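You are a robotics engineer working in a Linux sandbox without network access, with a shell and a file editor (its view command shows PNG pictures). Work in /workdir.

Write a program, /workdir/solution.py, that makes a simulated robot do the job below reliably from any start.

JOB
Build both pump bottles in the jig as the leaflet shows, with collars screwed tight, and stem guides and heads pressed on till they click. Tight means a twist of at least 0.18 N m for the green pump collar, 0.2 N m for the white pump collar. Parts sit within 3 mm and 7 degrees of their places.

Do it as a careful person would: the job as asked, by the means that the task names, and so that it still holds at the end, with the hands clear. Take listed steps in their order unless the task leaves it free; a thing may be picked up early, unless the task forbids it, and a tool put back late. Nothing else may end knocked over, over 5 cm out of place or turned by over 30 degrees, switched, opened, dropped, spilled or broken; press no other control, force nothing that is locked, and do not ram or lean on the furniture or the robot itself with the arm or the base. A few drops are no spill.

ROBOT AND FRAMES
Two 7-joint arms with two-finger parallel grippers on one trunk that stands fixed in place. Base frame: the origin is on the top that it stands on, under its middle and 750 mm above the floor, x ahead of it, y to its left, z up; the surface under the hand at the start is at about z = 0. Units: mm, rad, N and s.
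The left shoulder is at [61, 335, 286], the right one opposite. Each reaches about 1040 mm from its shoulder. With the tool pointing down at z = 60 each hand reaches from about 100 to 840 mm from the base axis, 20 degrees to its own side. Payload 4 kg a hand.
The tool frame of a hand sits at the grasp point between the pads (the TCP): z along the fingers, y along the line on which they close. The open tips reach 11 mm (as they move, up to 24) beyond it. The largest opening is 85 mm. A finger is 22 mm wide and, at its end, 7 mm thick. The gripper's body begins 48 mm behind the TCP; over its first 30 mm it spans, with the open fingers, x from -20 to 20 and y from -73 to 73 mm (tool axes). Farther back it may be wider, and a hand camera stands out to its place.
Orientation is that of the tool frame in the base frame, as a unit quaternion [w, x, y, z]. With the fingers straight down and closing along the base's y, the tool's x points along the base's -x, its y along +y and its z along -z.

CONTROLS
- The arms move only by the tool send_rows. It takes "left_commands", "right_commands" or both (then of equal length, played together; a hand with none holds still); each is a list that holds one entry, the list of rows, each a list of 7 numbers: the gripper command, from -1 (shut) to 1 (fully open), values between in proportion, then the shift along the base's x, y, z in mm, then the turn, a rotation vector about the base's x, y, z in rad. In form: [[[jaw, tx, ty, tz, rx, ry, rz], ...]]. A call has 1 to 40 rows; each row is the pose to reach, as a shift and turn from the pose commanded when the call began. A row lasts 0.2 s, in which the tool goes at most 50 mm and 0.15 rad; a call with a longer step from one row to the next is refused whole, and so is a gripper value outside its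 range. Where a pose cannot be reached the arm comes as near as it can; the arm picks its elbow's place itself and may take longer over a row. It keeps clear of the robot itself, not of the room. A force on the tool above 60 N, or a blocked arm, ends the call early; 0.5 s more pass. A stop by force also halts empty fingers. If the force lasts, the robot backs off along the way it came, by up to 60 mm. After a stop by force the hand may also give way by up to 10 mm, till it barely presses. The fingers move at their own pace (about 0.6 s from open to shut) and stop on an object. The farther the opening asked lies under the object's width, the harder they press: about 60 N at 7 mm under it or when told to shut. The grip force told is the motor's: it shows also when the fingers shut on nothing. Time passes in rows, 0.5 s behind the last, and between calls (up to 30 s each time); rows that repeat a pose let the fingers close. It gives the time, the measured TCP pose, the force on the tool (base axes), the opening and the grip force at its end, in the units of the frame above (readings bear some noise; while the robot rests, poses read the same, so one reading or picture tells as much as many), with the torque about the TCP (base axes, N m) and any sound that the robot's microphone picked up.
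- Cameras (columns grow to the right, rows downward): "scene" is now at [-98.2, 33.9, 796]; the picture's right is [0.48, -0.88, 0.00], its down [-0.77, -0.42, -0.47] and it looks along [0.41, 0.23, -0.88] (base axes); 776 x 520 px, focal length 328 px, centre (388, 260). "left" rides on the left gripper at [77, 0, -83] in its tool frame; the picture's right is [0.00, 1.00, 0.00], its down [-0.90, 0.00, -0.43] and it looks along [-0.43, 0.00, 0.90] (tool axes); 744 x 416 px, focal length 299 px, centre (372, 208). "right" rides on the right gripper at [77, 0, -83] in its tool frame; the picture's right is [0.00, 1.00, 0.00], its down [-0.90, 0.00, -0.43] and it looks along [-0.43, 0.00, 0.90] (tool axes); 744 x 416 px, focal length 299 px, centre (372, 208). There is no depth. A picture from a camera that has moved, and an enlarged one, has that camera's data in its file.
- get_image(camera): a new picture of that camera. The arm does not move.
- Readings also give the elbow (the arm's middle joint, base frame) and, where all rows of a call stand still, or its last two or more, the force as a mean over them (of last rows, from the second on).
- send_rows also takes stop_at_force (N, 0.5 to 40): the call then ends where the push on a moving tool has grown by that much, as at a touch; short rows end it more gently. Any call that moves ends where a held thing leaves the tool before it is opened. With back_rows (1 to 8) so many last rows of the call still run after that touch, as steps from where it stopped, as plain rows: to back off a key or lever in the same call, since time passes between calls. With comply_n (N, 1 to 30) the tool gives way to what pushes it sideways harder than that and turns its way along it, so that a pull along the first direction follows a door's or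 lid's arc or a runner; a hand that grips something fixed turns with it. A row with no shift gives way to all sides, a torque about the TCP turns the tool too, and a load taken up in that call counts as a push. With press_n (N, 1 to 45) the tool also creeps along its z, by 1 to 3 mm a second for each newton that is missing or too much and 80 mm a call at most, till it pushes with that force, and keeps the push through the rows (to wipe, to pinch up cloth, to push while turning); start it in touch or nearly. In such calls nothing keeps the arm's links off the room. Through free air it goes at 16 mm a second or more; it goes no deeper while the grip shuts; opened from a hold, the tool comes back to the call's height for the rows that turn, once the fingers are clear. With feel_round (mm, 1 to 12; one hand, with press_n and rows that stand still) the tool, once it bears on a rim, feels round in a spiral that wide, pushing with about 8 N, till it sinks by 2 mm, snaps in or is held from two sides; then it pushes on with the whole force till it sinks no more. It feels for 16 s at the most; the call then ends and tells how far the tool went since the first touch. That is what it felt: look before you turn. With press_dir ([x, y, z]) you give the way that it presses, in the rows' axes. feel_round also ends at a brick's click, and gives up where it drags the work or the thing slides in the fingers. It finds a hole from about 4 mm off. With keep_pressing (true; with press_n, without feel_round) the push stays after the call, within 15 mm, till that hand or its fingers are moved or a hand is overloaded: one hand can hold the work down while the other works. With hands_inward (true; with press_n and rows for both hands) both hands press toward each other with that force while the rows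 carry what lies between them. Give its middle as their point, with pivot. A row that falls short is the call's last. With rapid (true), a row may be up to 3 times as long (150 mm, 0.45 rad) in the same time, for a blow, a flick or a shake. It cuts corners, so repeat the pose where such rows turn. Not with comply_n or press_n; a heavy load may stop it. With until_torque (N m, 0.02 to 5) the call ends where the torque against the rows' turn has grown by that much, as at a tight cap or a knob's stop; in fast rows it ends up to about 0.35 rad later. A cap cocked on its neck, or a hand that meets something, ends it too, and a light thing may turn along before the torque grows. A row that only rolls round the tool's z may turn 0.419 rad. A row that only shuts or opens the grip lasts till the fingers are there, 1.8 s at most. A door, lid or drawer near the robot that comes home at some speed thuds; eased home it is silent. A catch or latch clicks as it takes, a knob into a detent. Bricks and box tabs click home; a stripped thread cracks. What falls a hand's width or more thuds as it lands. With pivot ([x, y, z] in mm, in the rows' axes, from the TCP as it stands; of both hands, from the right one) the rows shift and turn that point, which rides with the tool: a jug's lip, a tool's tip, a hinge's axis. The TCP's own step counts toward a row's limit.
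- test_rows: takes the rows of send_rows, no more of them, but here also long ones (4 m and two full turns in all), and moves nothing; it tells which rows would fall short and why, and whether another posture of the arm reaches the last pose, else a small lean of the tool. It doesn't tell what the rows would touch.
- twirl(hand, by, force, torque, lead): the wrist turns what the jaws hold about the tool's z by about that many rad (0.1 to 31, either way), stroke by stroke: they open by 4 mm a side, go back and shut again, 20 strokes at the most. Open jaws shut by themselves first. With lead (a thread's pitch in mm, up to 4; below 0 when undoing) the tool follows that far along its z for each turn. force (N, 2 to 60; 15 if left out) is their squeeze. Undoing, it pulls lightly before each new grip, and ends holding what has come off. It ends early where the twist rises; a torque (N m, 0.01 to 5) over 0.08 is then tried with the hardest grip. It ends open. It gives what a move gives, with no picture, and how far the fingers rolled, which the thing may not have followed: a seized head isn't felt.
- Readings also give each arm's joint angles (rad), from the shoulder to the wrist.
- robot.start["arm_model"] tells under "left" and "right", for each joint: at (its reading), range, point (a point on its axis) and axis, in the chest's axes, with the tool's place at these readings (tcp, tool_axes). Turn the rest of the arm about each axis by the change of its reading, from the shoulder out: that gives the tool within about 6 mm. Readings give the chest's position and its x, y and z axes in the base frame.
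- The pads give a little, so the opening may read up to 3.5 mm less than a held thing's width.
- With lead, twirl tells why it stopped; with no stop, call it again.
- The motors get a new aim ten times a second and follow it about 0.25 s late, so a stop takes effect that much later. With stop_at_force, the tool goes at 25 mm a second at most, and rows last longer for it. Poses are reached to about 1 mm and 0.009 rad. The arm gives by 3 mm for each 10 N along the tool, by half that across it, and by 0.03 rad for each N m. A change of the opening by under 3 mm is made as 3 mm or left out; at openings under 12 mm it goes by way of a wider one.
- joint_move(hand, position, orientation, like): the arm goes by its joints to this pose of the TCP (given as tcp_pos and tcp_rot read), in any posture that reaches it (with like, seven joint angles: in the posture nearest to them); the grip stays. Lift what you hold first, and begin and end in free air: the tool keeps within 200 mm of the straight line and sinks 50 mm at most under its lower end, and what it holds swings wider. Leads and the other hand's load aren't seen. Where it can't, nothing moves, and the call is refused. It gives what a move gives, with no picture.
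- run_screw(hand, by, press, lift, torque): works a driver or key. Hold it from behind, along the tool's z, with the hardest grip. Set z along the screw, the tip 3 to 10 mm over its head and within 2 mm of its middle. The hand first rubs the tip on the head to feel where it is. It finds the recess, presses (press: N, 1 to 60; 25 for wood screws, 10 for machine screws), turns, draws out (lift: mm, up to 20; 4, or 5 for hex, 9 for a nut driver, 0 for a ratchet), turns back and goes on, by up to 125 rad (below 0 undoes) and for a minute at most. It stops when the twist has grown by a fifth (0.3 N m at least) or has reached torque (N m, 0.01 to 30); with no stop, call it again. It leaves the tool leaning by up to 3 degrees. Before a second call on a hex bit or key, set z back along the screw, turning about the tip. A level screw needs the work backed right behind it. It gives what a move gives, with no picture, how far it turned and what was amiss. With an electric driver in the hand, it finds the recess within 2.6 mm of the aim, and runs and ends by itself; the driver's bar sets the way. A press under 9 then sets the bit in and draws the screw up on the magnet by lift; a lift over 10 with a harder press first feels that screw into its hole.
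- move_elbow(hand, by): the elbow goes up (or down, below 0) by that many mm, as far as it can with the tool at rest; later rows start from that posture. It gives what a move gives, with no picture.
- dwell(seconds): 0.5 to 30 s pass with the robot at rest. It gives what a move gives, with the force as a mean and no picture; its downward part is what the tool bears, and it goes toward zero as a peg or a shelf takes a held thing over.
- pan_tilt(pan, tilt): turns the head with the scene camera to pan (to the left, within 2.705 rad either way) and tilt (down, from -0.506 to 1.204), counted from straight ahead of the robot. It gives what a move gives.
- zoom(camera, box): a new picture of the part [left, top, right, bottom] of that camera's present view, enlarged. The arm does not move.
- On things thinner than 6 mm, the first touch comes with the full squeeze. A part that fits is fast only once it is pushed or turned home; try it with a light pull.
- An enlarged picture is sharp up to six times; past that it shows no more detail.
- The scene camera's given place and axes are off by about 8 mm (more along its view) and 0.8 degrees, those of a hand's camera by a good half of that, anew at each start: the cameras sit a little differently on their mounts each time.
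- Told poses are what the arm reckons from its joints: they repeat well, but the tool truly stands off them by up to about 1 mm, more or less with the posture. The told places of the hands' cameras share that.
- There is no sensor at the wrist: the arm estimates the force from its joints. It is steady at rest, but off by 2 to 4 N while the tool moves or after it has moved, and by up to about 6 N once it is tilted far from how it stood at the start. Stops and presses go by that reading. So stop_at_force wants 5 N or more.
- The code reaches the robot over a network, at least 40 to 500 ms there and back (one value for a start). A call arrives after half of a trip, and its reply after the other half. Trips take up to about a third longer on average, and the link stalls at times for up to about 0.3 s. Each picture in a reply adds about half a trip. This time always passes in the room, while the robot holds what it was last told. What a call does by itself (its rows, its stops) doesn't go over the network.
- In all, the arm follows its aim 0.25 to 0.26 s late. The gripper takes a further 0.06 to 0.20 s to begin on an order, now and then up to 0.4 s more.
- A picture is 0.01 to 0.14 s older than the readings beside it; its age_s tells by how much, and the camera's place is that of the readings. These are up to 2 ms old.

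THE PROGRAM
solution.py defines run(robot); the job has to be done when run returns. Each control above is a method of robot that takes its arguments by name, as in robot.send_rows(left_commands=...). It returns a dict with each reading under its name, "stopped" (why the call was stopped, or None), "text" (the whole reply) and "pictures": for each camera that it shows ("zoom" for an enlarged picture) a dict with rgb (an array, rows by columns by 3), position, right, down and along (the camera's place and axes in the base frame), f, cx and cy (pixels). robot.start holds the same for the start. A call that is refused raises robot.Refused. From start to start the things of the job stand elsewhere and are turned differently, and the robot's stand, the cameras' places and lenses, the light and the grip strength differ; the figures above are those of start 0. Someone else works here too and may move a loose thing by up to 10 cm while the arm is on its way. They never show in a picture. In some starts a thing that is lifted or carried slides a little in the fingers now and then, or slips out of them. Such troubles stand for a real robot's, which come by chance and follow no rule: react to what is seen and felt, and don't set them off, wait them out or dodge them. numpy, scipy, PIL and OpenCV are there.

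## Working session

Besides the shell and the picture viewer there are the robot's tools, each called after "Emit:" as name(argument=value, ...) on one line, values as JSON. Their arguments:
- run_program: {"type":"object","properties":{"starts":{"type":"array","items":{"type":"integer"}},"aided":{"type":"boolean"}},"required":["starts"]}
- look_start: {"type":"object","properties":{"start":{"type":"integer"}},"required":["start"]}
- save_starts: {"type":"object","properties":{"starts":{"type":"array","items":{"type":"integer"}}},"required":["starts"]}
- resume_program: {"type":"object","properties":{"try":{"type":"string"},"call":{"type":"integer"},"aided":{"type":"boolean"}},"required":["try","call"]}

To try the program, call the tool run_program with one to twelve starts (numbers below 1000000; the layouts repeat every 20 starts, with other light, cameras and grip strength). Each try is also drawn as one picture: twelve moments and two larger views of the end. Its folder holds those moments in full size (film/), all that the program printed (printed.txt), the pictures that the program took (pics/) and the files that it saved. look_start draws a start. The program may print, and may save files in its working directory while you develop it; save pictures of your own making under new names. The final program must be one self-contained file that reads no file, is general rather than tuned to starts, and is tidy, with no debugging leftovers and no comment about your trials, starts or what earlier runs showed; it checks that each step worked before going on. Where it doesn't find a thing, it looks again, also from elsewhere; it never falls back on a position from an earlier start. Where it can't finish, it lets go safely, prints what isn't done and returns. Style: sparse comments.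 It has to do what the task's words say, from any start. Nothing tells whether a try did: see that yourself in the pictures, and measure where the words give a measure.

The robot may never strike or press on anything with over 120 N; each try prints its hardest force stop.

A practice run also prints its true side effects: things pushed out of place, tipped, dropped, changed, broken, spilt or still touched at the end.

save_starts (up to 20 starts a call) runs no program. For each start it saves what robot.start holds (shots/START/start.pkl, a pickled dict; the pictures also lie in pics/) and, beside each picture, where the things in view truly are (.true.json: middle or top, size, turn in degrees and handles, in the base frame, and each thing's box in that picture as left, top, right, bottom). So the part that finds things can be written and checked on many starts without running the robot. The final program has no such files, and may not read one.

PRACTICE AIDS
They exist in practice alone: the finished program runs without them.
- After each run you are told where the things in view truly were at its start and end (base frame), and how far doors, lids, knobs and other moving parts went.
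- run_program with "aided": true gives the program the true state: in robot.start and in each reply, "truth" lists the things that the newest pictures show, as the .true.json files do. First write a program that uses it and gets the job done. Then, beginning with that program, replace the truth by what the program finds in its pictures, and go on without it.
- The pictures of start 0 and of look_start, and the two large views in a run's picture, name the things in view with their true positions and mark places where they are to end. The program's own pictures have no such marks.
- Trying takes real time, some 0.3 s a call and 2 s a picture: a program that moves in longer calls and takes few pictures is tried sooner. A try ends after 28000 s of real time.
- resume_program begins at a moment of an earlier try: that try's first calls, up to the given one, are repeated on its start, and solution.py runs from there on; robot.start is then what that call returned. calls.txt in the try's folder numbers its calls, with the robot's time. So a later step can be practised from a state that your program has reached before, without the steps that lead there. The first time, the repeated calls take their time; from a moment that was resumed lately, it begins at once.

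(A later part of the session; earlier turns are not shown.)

View /workdir/tmp/a.png

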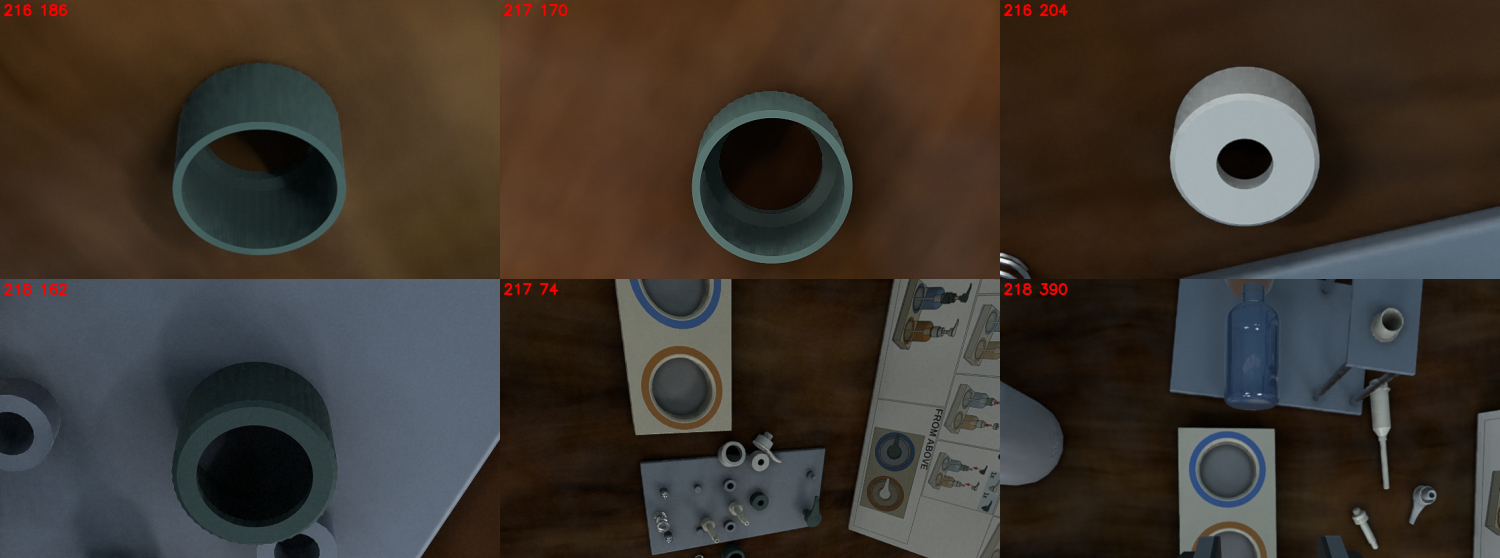

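```bash
cd /workdir && cat mk.sh && wc -l src/*.py
```

```text
# sh mk.sh -> final solution.py ; sh mk.sh dev [extra.py] -> with logging
cd /workdir
python3 - "$@" <<'PY'
import sys,glob
dev=len(sys.argv)>1
files=sorted(glob.glob('src/?_*.py'))+sys.argv[2:]+(['src/spy.py'] if dev else [])
s='\n\n\n'.join(open(f).read().strip('\n') for f in files)+'\n'
if not dev:
    s=''.join(l for l in s.splitlines(True) if not l.rstrip().endswith('#dbg')).replace('Refused as refusal','Refused')
open('solution.py','w').write(s); compile(s,'solution.py','exec'); print(len(s.splitlines()),'lines')
PY
   215 src/a_geom.py
   165 src/b_view.py
   133 src/c_parts.py
   292 src/d_fit.py
   253 src/e_arm.py
   205 src/f_plan.py
   283 src/g_room.py
   521 src/h_job.py
    35 src/spy.py
  2102 total
```

```bash
cd /workdir && cat src/h_job.py
```

```text
# ---------------------------------------------------------------- moving parts about

LANDMARKS = {BOTTLE: [SOCKET], CHAMBER: [BOTTLE], BALL: [CHAMBER], SPRING: [CHAMBER], PISTON: [CHAMBER],
             COLLAR: [CHAMBER, PISTON], GUIDE: [PISTON, COLLAR], HEAD: [PISTON, GUIDE]}
OFFSETS = grid(*[np.arange(-28, 29) * .25] * 2, [0]).reshape(-1, 3)
PUSHES = 10, 17, 24, 31, 38, 45, 45
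TIGHT = .32
ATTEMPTS = 7


class Hopeless(Exception):
    """The job cannot be finished."""


class Handler(Bench):
    attempt, upset = 0, False

    def go(self, arm, p, R, u):
        if not arm.travel(p, R, u, self.solids(arm)):
            raise Trouble(f'the {arm.side} arm finds no free way')

    def study(self, arm, parts, margin):
        X = np.concatenate([part.points() for part in parts])
        return develop(arm.look(np.concatenate([X + margin * way for way in CIRCLE[::12]])), parts[0].middle())

    def carrier(self):
        return next((arm for arm in self.arms if arm.held), None)

    def rise(self, arm):
        """Goes straight up till the fingers and what they hold are above everything."""
        low = arm.holding().lowest() if arm.held else arm.p[2] + lowest(arm.R, finger_points(arm.gap))
        if low < self.ceiling() - 1:
            arm.line(arm.p + (self.ceiling() - low) * UP, step=30.)

    def options(self, part, slants, goal, near=()):
        """The ways to take a part and bring it to a goal; either end of a lying spring may come first."""
        ways = [part] + [part.flipped()] * bool(part.kind is SPRING and lean(part.R[:, 2]) > 1)
        solids = self.solids(None, [part]), self.solids(None, [part, *near])
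        for arm in self.arms:
            for way in ways:
                for plan in plans(arm, way, slants, goal, self.ceiling(), *solids):
                    plan.cost += .6 * (not self.other(arm).parked())
                    yield plan

    def ways_in(self, part, pump):
        """Plans that bring a part straight into a pump; one that is pressed or screwed on has to be gripped square."""
        if part.kind.slants is SQUARE and lean(part.R[:, 2]) > .1:
            return []
        return list(self.options(part, part.kind.slants, into_pump(part.kind, pump.axis, self.spout_axes), pump.parts.values()))

    def take(self, options):
        """Picks a part up by the cheapest of the plans; returns the arm."""
        plan = min(options, key=lambda plan: plan.cost)
        arm, part, kind = plan.arm, plan.part, plan.part.kind
        self.make_way(arm)
        arm.failed.append(plan.start[1])
        arm.grip(plan.opening)
        self.go(arm, *plan.start)
        views = [self.study(arm, [part], 20)]
        p, R = part.foot + part.R @ plan.grip[0], part.R @ plan.grip[1]
        arm.move(p - HOVER * R[:, 2], R)
        views.append(self.study(arm, [part], 12))
        listed, screens = self.at_place(part)[0], self.screens(self.at_place(part))
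        seen = refined(part, views, screens)
        note('take', part, arm.side, 'cost %.1f slant %.2f' % (plan.cost, lean(-plan.grip[1][:, 2])), plan.opening, seen.foot, difference(seen, part), round(rating(seen, views, screens), 2))  #dbg
        if rating(seen, views, screens) < (.2 if kind is BALL else .42):
            arm.failed.pop()
            self.forget(part)
            raise Trouble(f'the {part} is not where it was')
        listed.foot, listed.R = seen.foot, seen.R
        p, R = seen.foot + seen.R @ plan.grip[0], seen.R @ plan.grip[1]
        if finger_room(p[None], R[None], [plan.opening], self.solids(None, [listed])) < -1.5:
            raise Trouble(f'the {part} has to be taken another way')
        arm.move(p - 32 * R[:, 2], R)
        if arm.touch(p, 3.) and norm(arm.p - p) > 2:
            raise Trouble(f'the fingers met something on their way to the {part}')
        arm.grip(0)
        self.forget(seen)
        self.fallen.add(kind)
        p, R = arm.measured()
        held = seen.carried(-R.T @ p, R.T)
        squared = rotvec(swing(held.R[:, 2], unit(held.R[:, 2] * vec(1, 0, 1))))
        arm.held = moved(held, np.r_[0, -held.at(kind.levels[0])[1], 0, squared])
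        arm.grip_height = plan.grip[0][2]
        note('   gap', arm.gap, arm.read('grasp_force'), held.middle())  #dbg
        arm.holding()
        arm.line(arm.p + 25 * UP, step=6.)
        self.rise(arm)
        arm.holding()
        return arm

    def bring(self, arm, goals, near=()):
        """Carries the held part to where the camera overlooks the first goal it can reach; returns how it is to be put there."""
        for goal in goals:
            way = placing(arm, arm.held.kind, arm.hold(), goal, self.ceiling(), self.solids(None, near), arm.joints())
            if way:
                self.make_way(arm)
                self.go(arm, *way.start)
                return way
        raise Trouble(f'the {arm.held} cannot be put down with this grip')

    def examine(self, arm, marks):
        """A picture of the marks and of any held part, whose place in the hand it measures."""
        if not arm.held:
            return self.study(arm, marks, 7)
        view = self.study(arm, marks + [arm.holding()], 7)
        p, R = view.hand
        part = in_hand(arm.held.carried(p, R), view)
        arm.held = part.carried(-R.T @ p, R.T)
        view.screens += part.screens()
        return view

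    def set_down(self, arm):
        """Puts the held part on a free spot of the table."""
        spots = self.free_spots(arm.p)
        way = self.bring(arm, [onto_table(arm.held.kind, *spots, slants) for slants in (None, LYING, LEANING)])
        self.examine(arm, [])
        p, R = arm.pose_for(way.foot, way.axes)
        arm.move(vec(*p[:2], arm.p[2]), R)
        arm.move(p + 30 * UP)
        arm.touch(p - 4 * UP, 2.)
        note('   set down', arm.held, arm.holding().foot, way.foot, way.axes[:, 2])  #dbg
        if arm.holding().foot[2] > way.foot[2] + 8:
            self.fittings.setdefault('unknown', []).append(ball(arm.holding().middle() - 20 * UP, 20))
            raise Trouble(f'something lies under the {arm.held}')
        part = arm.release()
        part.foot[2] -= part.lowest()
        self.last_seen[part.kind] = part.middle()
        if abs(np.sin(2 * lean(way.axes[:, 2]))) < .1:
            self.loose.append(part)
        self.rise(arm)

    def shove(self, options):
        """Pushes a part along the table by the cheapest of the plans, and looks where it has gone."""
        cost, arm, part, start, p = min(options, key=lambda option: option[0])
        note('shove', part, cost, arm.side, start[1][:, 1:].T)  #dbg
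        self.make_way(arm)
        arm.failed.append(start[1])
        arm.grip(0)
        self.go(arm, *start)
        way = start[1][:, 1]
        if arm.touch(p, 5.) and norm(arm.p - p) > 3:
            raise Trouble(f'the fingers met something on their way to the {part}')
        arm.touch(arm.p + SHOVE * way, 5.)
        self.forget(part)
        self.last_seen[part.kind] += arm.p - p
        self.fallen.add(part.kind)
        arm.line(arm.p - 8 * way)
        self.rise(arm)
        self.hunt(part.kind)

    def rearrange(self, parts):
        """Moves one of the parts to open ground, pushing it if it cannot be gripped; returns whether there was a way."""
        options = [plan for part in parts for plan in self.options(part, ANY, onto_table(part.kind, *self.free_spots(part.foot)))]
        if options:
            self.set_down(self.take(options))
            return True
        options = [option for part in parts for arm in self.arms for option in shoves(arm, part, self.ceiling(), self.solids(None, [part]))]
        if options:
            self.shove(options)
        return bool(options)

    def part_arms(self):
        """Where both arms are out, parks the one that can go first."""
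        for arm in self.arms:
            if not (self.left.parked() or self.right.parked()):
                with suppress(Trouble):
                    self.make_way(arm)

    def recover(self):
        """Gets both hands into free air, and notes where a part was lost."""
        for arm in sorted(self.arms, key=lambda arm: -arm.p[2]):
            arm.call('dwell', seconds=.5)
            arm.resync()
            if arm.held and not arm.holds():
                self.last_seen[arm.held.kind], arm.held = arm.p, None
            if not arm.held and arm.read('grasp_force') > 4:
                arm.ease()
                arm.grip(min(arm.gap + 14, 85))
            self.rise(arm)
        self.part_arms()
        self.upset = False

    def persist(self, step, *arguments, attempts=ATTEMPTS):
        """Repeats a step till it works, getting the hands clear in between; returns whether it did."""
        for arm in self.arms:
            arm.failed = []
        for attempt in range(attempts):
            self.attempt = attempt
            try:
                if self.upset:
                    self.recover()
                step(*arguments)
                return True
            except (Trouble, self.robot.Refused, ValueError, cv2.error) as trouble:
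                print(trouble)
                note('TROUBLE', '' if isinstance(trouble, Trouble) else traceback.format_exc())  #dbg
                self.upset = True
        return False


# ---------------------------------------------------------------- the job

class Job(Handler):

    def sight(self, arm, pump, kinds):
        """Measures where the pump's axis is, stepping aside if the hand hides it."""
        marks, screens = [pump.parts[kind] for kind in kinds], self.screens(pump.parts.values())
        views = [self.examine(arm, marks)]

        def hidden():
            return sum(len(mark.outline(view, screens)[0]) for mark in marks for view in views) < 45
        if hidden():
            p, sides = arm.p, arm.p + np.outer([70, -70], arm.R[:, 1])
            cost = arm.paths(np.stack([[p, p], sides]), np.stack([arm.R] * 2), arm.gap, self.solids(arm))[1]
            for side in sides[cheapest(cost + sides[:, :2].sum(1) / 500, 1)]:
                arm.move(side)
                views.append(self.examine(arm, marks))
                arm.move(p)
        shift, score = level_shift(marks, views, screens, 5, .02)
        note('   sight', shift, round(score, 2), pump.axis + shift[:2], [sum(len(mark.outline(view, screens)[0]) for mark in marks) for view in views])  #dbg
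        if hidden():
            return
        if score < .5:
            self.jig_doubted = True
            raise Trouble(f'the {marks[0]} is not where it was')
        pump.shift(shift * (.4 if BOTTLE in kinds else 1))

    def feel_in(self, arm, pump, axes, pecks):
        """Lowers the held part into the pump; where it lands on an edge, it tries the likeliest other places."""
        kind, axis = arm.held.kind, vec(*pump.axis, 0)
        rest = rest_height(kind, *arm.hold())

        def lower():
            arm.touch(arm.p + (rest - 2.5 * (rest == kind.rest) - arm.holding().foot[2]) * UP, 1.2)
            return arm.holding().foot[2] < rest + 2.5
        arm.move(*arm.pose_for(axis + (self.ceiling() - 10) * UP, axes))
        likely = (1 + (norm(OFFSETS) ** 2 + (OFFSETS @ arm.R[:, 1]) ** 2) / 2) ** -2
        errors, height = [np.zeros(3)], kind.entry
        for _ in range(pecks):
            aim = OFFSETS[likely.argmax()] - np.mean(errors, 0)
            arm.move(*arm.pose_for(axis + aim + height * UP, axes))
            entered, part = lower(), arm.holding()
            landed, height = (part.middle() - axis) * vec(1, 1, 0), min(part.foot[2] + 3, kind.entry + 3)
            note('   felt', aim[:2], landed[:2], round(part.foot[2], 1), arm.read('ft_force'))  #dbg
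            if not entered and kind in (CHAMBER, COLLAR):
                arm.wobble(axis + landed + NECK * UP)
                note('   wobbled', arm.holding().foot - axis, arm.read('ft_force'))  #dbg
                sunk = arm.holding().foot[2]
                entered = sunk < rest + 2.5 or (sunk < part.foot[2] - 3 and lower())
                if not entered:
                    arm.line(arm.p + (height - arm.holding().foot[2]) * UP, step=10.)
            if entered and (kind not in (GUIDE, HEAD) or self.press_on(arm, pump)):
                return True
            likely = likely * (1 - .9 * np.exp(-.5 * (norm(OFFSETS - landed) / (.5 + .15 * norm(landed))) ** 2))
            errors.append(landed - aim)
        return False

    def press_on(self, arm, pump):
        """Presses the held part on, with a fresh grip if it has slid; returns False for a head that has missed its stem."""
        for _ in range(2):
            clicked, missed = self.press(arm)
            if clicked or missed:
                return clicked
            part = arm.release()
            part.foot = vec(*pump.axis, part.kind.rest)
            arm.line(vec(*arm.p[:2], part.foot[2] + arm.grip_height))
            arm.grip(0)
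            p, R = arm.measured()
            arm.held = part.carried(-R.T @ p, R.T)
        raise Trouble(f'the {arm.held} does not click')

    def press(self, arm):
        """Pushes harder and harder; returns whether it clicked, and whether it stood on an edge."""
        start = aim = arm.read('tcp_pos')
        outward, last = unit((aim - SHOULDER[arm.side]) * vec(1, 1, 0)), 4

        def push(force):
            nonlocal last
            back = (aim - arm.read('tcp_pos')) * vec(1, 1, 0) - .06 * (force - last) * outward
            rows, last = np.outer(np.minimum(np.arange(1, 9) / 4, 1), np.r_[back, 0, 0, 0]), force
            text = arm.rows(rows, press_n=force, press_dir=[0, 0, -1], keep_pressing=True)['text']
            note('   press', force, arm.read('tcp_pos') - start, round(arm.holding().foot[2], 1), arm.read('ft_force'))  #dbg
            return 'snap' in text or 'click' in text
        for force in PUSHES:
            clicked = push(force)
            missed = arm.held.kind is HEAD and force > 15 and start[2] - arm.read('tcp_pos')[2] < 1 and not clicked
            if clicked or missed:
                break
        aim = arm.read('tcp_pos')
        for force in [last / 2] * (last > 20) + [3]:
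            clicked |= push(force)
        return clicked, missed

    def put_in(self, arm, pump):
        kind = arm.held.kind
        way = self.bring(arm, [into_pump(kind, pump.axis, self.spout_axes)], pump.parts.values())
        for pecks in (7, 20):
            self.sight(arm, pump, LANDMARKS[kind])
            if self.feel_in(arm, pump, way.axes, pecks):
                break
            self.rise(arm)
            arm.move(*way.start[:2])
        else:
            raise Trouble(f'the {arm.held} does not go in')
        arm.release()
        self.last_seen[kind], part = vec(*pump.axis, 0), pump.fitted(kind, self.spout_axes)
        if kind in (BALL, SPRING):
            sure = self.look_down(arm, pump, kind)
        else:
            sure = 1 if kind in (GUIDE, HEAD) else self.seated(pump, part, self.look_over(arm, part, way))
        if sure < .62:
            raise Trouble(f'the {part} has not stayed in its place')
        pump.parts[kind] = part
        self.fallen.discard(kind)
        if kind is HEAD:
            self.aim_spout(arm, pump, way)
        self.rise(arm)

    def look_over(self, arm, part, way):
        """Pictures from two places of a part that was just let go."""
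        arm.move(arm.p + (max(self.ceiling(), part.at(part.kind.height)[2] + 18) + 30 - arm.p[2]) * UP)
        views = [self.study(arm, [part], 8)]
        arm.move(way.start[0] + max(arm.p[2] - way.start[0][2], 0) * UP, way.start[1])
        return views + [self.study(arm, [part], 8)]

    def seated(self, pump, part, views):
        """From 0 to 1, how plainly the views show a part upright in its place."""
        seen, score = relocated(part, views, self.screens(pump.parts.values()))
        note('   check', part, difference(seen, part), round(score, 2))  #dbg
        return score * (abs(seen.foot[2] - part.foot[2]) < 4.5 and lean(seen.R[:, 2]) < .1)

    def look_down(self, arm, pump, kind):
        """Looks down the chamber; returns from 0 to 1 how plainly it holds the ball or the spring."""
        self.rise(arm)
        chamber = pump.parts[CHAMBER]
        try:
            self.make_way(arm)
            arm.vantage(vec(*pump.axis, MOUTH), 190, UP, ALL_ROUND, self.solids(arm), [0])
        except Trouble:
            arm = self.other(arm)
            self.make_way(arm)
            arm.vantage(vec(*pump.axis, MOUTH), 190, UP, ALL_ROUND, self.solids(arm), [0])
        view = self.study(arm, [chamber], 8)
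        shine = glint(kind, view, pump.axis + level_shift([chamber], [view], (), 3)[0][:2])
        note('   bore', kind.name, round(shine, 2))  #dbg
        return ramp(shine, .35, .85) if kind is BALL else ramp(shine, .2, .47)

    def turned_up_in(self, pump, kind):
        """Whether a part that went missing over the pump is in its place after all."""
        if kind in (GUIDE, HEAD) or not self.missing(kind) or norm(self.last_seen.get(kind, UP)[:2] - pump.axis) > 60:
            return False
        part, arm = pump.fitted(kind, self.spout_axes), self.arms[int(pump is self.pumps[1])]
        if kind in (BALL, SPRING):
            return self.look_down(arm, pump, kind) > .62
        sure = self.seated(pump, part, self.views_of(arm, part.middle(), (50, 50)))
        if .55 < sure < .75:
            self.hunt(kind, 3)
        return sure > .55 and bool(self.missing(kind))

    def aim_spout(self, arm, pump, way):
        """Turns a head that has clicked on till its spout points along the jig."""
        head, p, R = pump.parts[HEAD], arm.p, arm.R
        for _ in range(3):
            seen, score = relocated(head, self.look_over(arm, head, way), self.screens(pump.parts.values()))
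            note('   spout', difference(seen, head), round(score, 2))  #dbg
            error = difference(seen, head)[5]
            if abs(error) < .05 or score < .55:
                return
            arm.move(vec(*p[:2], arm.p[2]), about(2, error) @ R)
            arm.touch(p, 3.)
            arm.grip(HEAD.width - 4)
            arm.line(arm.p, R)
            arm.grip(HEAD.width + 10)

    def fetch(self, kind, pump):
        """Picks up a suitable part, setting it down first where it cannot be gripped as it lies; returns the arm."""
        for _ in range(4):
            self.hunt(kind)
            parts = [part for part in self.loose if str(part) == str(pump.model(kind))]
            if not parts:
                raise Hopeless(f'the {pump.model(kind)} cannot be found')
            options = [plan for part in parts for plan in self.ways_in(part, pump)]
            if options:
                return self.take(options)
            if not self.rearrange(parts):
                break
        self.forget(parts[0])
        raise Trouble(f'the {parts[0]} cannot be gripped')

    def install(self, kind, pump):
        arm = self.carrier()
        if kind in pump.parts:
            return
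        self.follow_jig(self.other(arm) if arm else self.left)
        if arm and (self.attempt % 2 == 0 or arm.held.kind is not kind):
            self.set_down(arm)
        elif not arm and self.attempt and self.turned_up_in(pump, kind):
            pump.parts[kind] = pump.fitted(kind, self.spout_axes)
            return
        self.put_in(self.carrier() or self.fetch(kind, pump), pump)

    def crowded(self, part):
        """Whether a part would be hard to take once the pumps beside it have been built up to its step."""
        step, later = ORDER.index(part.kind), copy.copy(self)
        later.loose = [other for other in self.loose if ORDER.index(other.kind) >= step]
        later.pumps = [Pump(pump.glass, pump.trim, socket) for pump, socket in zip(self.pumps, self.sockets)]
        for pump in later.pumps:
            pump.parts.update({kind: pump.fitted(kind, self.spout_axes) for kind in ORDER[:step + 1]})
        own = [pump for pump in later.pumps if str(pump.model(part.kind)) == str(part)][-1]
        del own.parts[part.kind]
        return not any(plan.cost < 7 for plan in later.ways_in(part, own))

    def tidy(self):
        """Looks for the parts not found yet, and moves those that lie too near the jig to open ground."""
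        if self.carrier():
            self.set_down(self.carrier())
        for kind in ORDER:
            self.hunt(kind, 2)
        for kind in ORDER[3:]:
            for _ in range(3):
                near = [part for part in self.loose if part.kind is kind and norm(self.sockets - part.middle()).min() < 130]
                if not self.rearrange([part for part in near if self.crowded(part)]):
                    break

    def twists(self, arm):
        """The torque against a clockwise turn, as the turning and as the holding hand feel it."""
        return vec(arm.read('wrist_torque')[2], -self.other(arm).read('wrist_torque')[2])

    def screw(self, pump):
        """Screws a collar tight with one hand while the other holds the bottle."""
        self.follow_jig(self.left)
        solids = self.solids(None, pump.parts.values())
        options = [option for arm in self.arms for option in screwings(arm, self.other(arm), pump.axis, self.ceiling(), solids)]
        if not options:
            raise Hopeless(f'the {pump.glass} bottle cannot be held')
        cost, holder, over, hold, first, length = min(options, key=lambda option: option[0])
        note('screw plan', round(cost, 1), holder.side, -over[1][:, 2], over[2], -first[1][:, 2], first[2], round(length, 2))  #dbg
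        arm, collar = self.other(holder), pump.parts[COLLAR]
        self.make_way(holder)
        holder.failed.append(over[1])
        arm.failed.append(first[1])
        holder.grip(85)
        self.go(holder, *over)
        if holder.touch(hold, 5.):
            raise Trouble(f'the hand met something on its way to the {pump.glass} bottle')
        holder.grip(49.5)
        note('   hold', holder.gap, holder.read('grasp_force'), holder.read('ft_force'))  #dbg
        arm.grip(COLLAR_GAP)
        self.go(arm, *first)
        self.sight(arm, pump, [PISTON, COLLAR])
        arm.move(vec(*wrench_place(pump.axis, 0, first[1])[:2], arm.p[2]))
        self.wind(arm, pump, first[1], length)
        arm.move(*first[:2])
        holder.grip(85)
        self.make_way(holder)
        holder.move(over[0])
        pump.tight = True

    def wind(self, arm, pump, start, length):
        """Turns the collar stroke by stroke till the hand feels it tight."""
        rolls = np.linspace(0, length, int(length / .13) + 2)
        R, collar, squeeze = about(2, -rolls) @ start, pump.parts[COLLAR], 4.
        for _ in range(int(20 / length) + 4):
            path = wrench_place(pump.axis, collar.foot[2], R) - np.outer(rolls, PITCH / (2 * np.pi) * UP)
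            arm.line(path[0], R[0], 8.)
            if pump.twist > TIGHT:
                return
            arm.grip(COLLAR.width - squeeze)
            if abs(arm.gap - COLLAR.width) > 3.5:
                raise Trouble(f'the {collar} is not between the fingers')
            before = arm.measured()[1]
            reply = arm.rows(np.c_[path - path[0], -np.outer(rolls, UP)][1:], press_n=7, press_dir=[0, 0, -1], until_torque=.3)
            rolled = -rotvec(arm.measured()[1] @ before.T)[2]
            pump.turned += rolled
            collar.foot[2] = max(COLLAR.rest - pump.turned * PITCH / (2 * np.pi), COLLAR.seat)
            note('   stroke', round(rolled, 2), round(pump.turned, 2), arm.read('tcp_pos') - path[0], arm.gap, arm.read('grasp_force'), arm.read('ft_force'), bool(reply['stopped']))  #dbg
            trying = pump.turned > (7 if reply['stopped'] else 12)
            if trying:
                arm.rows(np.outer(np.arange(1, 6) / 5, [0, 0, 0, 0, 0, -.15]))
                twists = self.twists(arm)
            arm.ease()
            arm.grip(COLLAR_GAP)
            if trying:
                pump.twist = min(twists - self.twists(arm))
                note('   twist', twists - self.twists(arm), round(pump.twist, 2))  #dbg
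                squeeze = min(squeeze + (pump.turned > 9.5), 10)
        raise Trouble(f'the {collar} does not come tight')

    def build(self):
        if not self.persist(self.explore, attempts=3):
            raise Hopeless('the work cannot be made out')
        self.persist(self.tidy, attempts=3)
        for kind in ORDER:
            for pump in self.pumps:
                if not self.persist(self.install, kind, pump):
                    raise Hopeless(f'the {pump.model(kind)} will not go into the {pump.glass} pump')
                if kind is COLLAR and not self.persist(self.screw, pump, attempts=4):
                    raise Hopeless(f'the {pump.trim} collar cannot be screwed tight')

    def withdraw(self):
        """Puts down what is still held and takes both hands away."""
        if self.carrier():
            self.set_down(self.carrier())
        self.part_arms()
        for arm in self.arms:
            arm.park(self.solids(arm))


def run(robot):
    job = Job(robot)
    try:
        job.build()
        print('Both pumps are built.')
    except Hopeless as reason:
        print(f'Stopped: {reason}.')
        for pump in job.pumps:
            undone = [kind.name for kind in ORDER if kind not in pump.parts] + ['tightening the collar'] * (not pump.tight)
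            print(f"Not done on the {pump.glass} bottle: {', '.join(undone) or 'nothing'}.")
        job.upset = True
    job.persist(job.withdraw, attempts=3)
```

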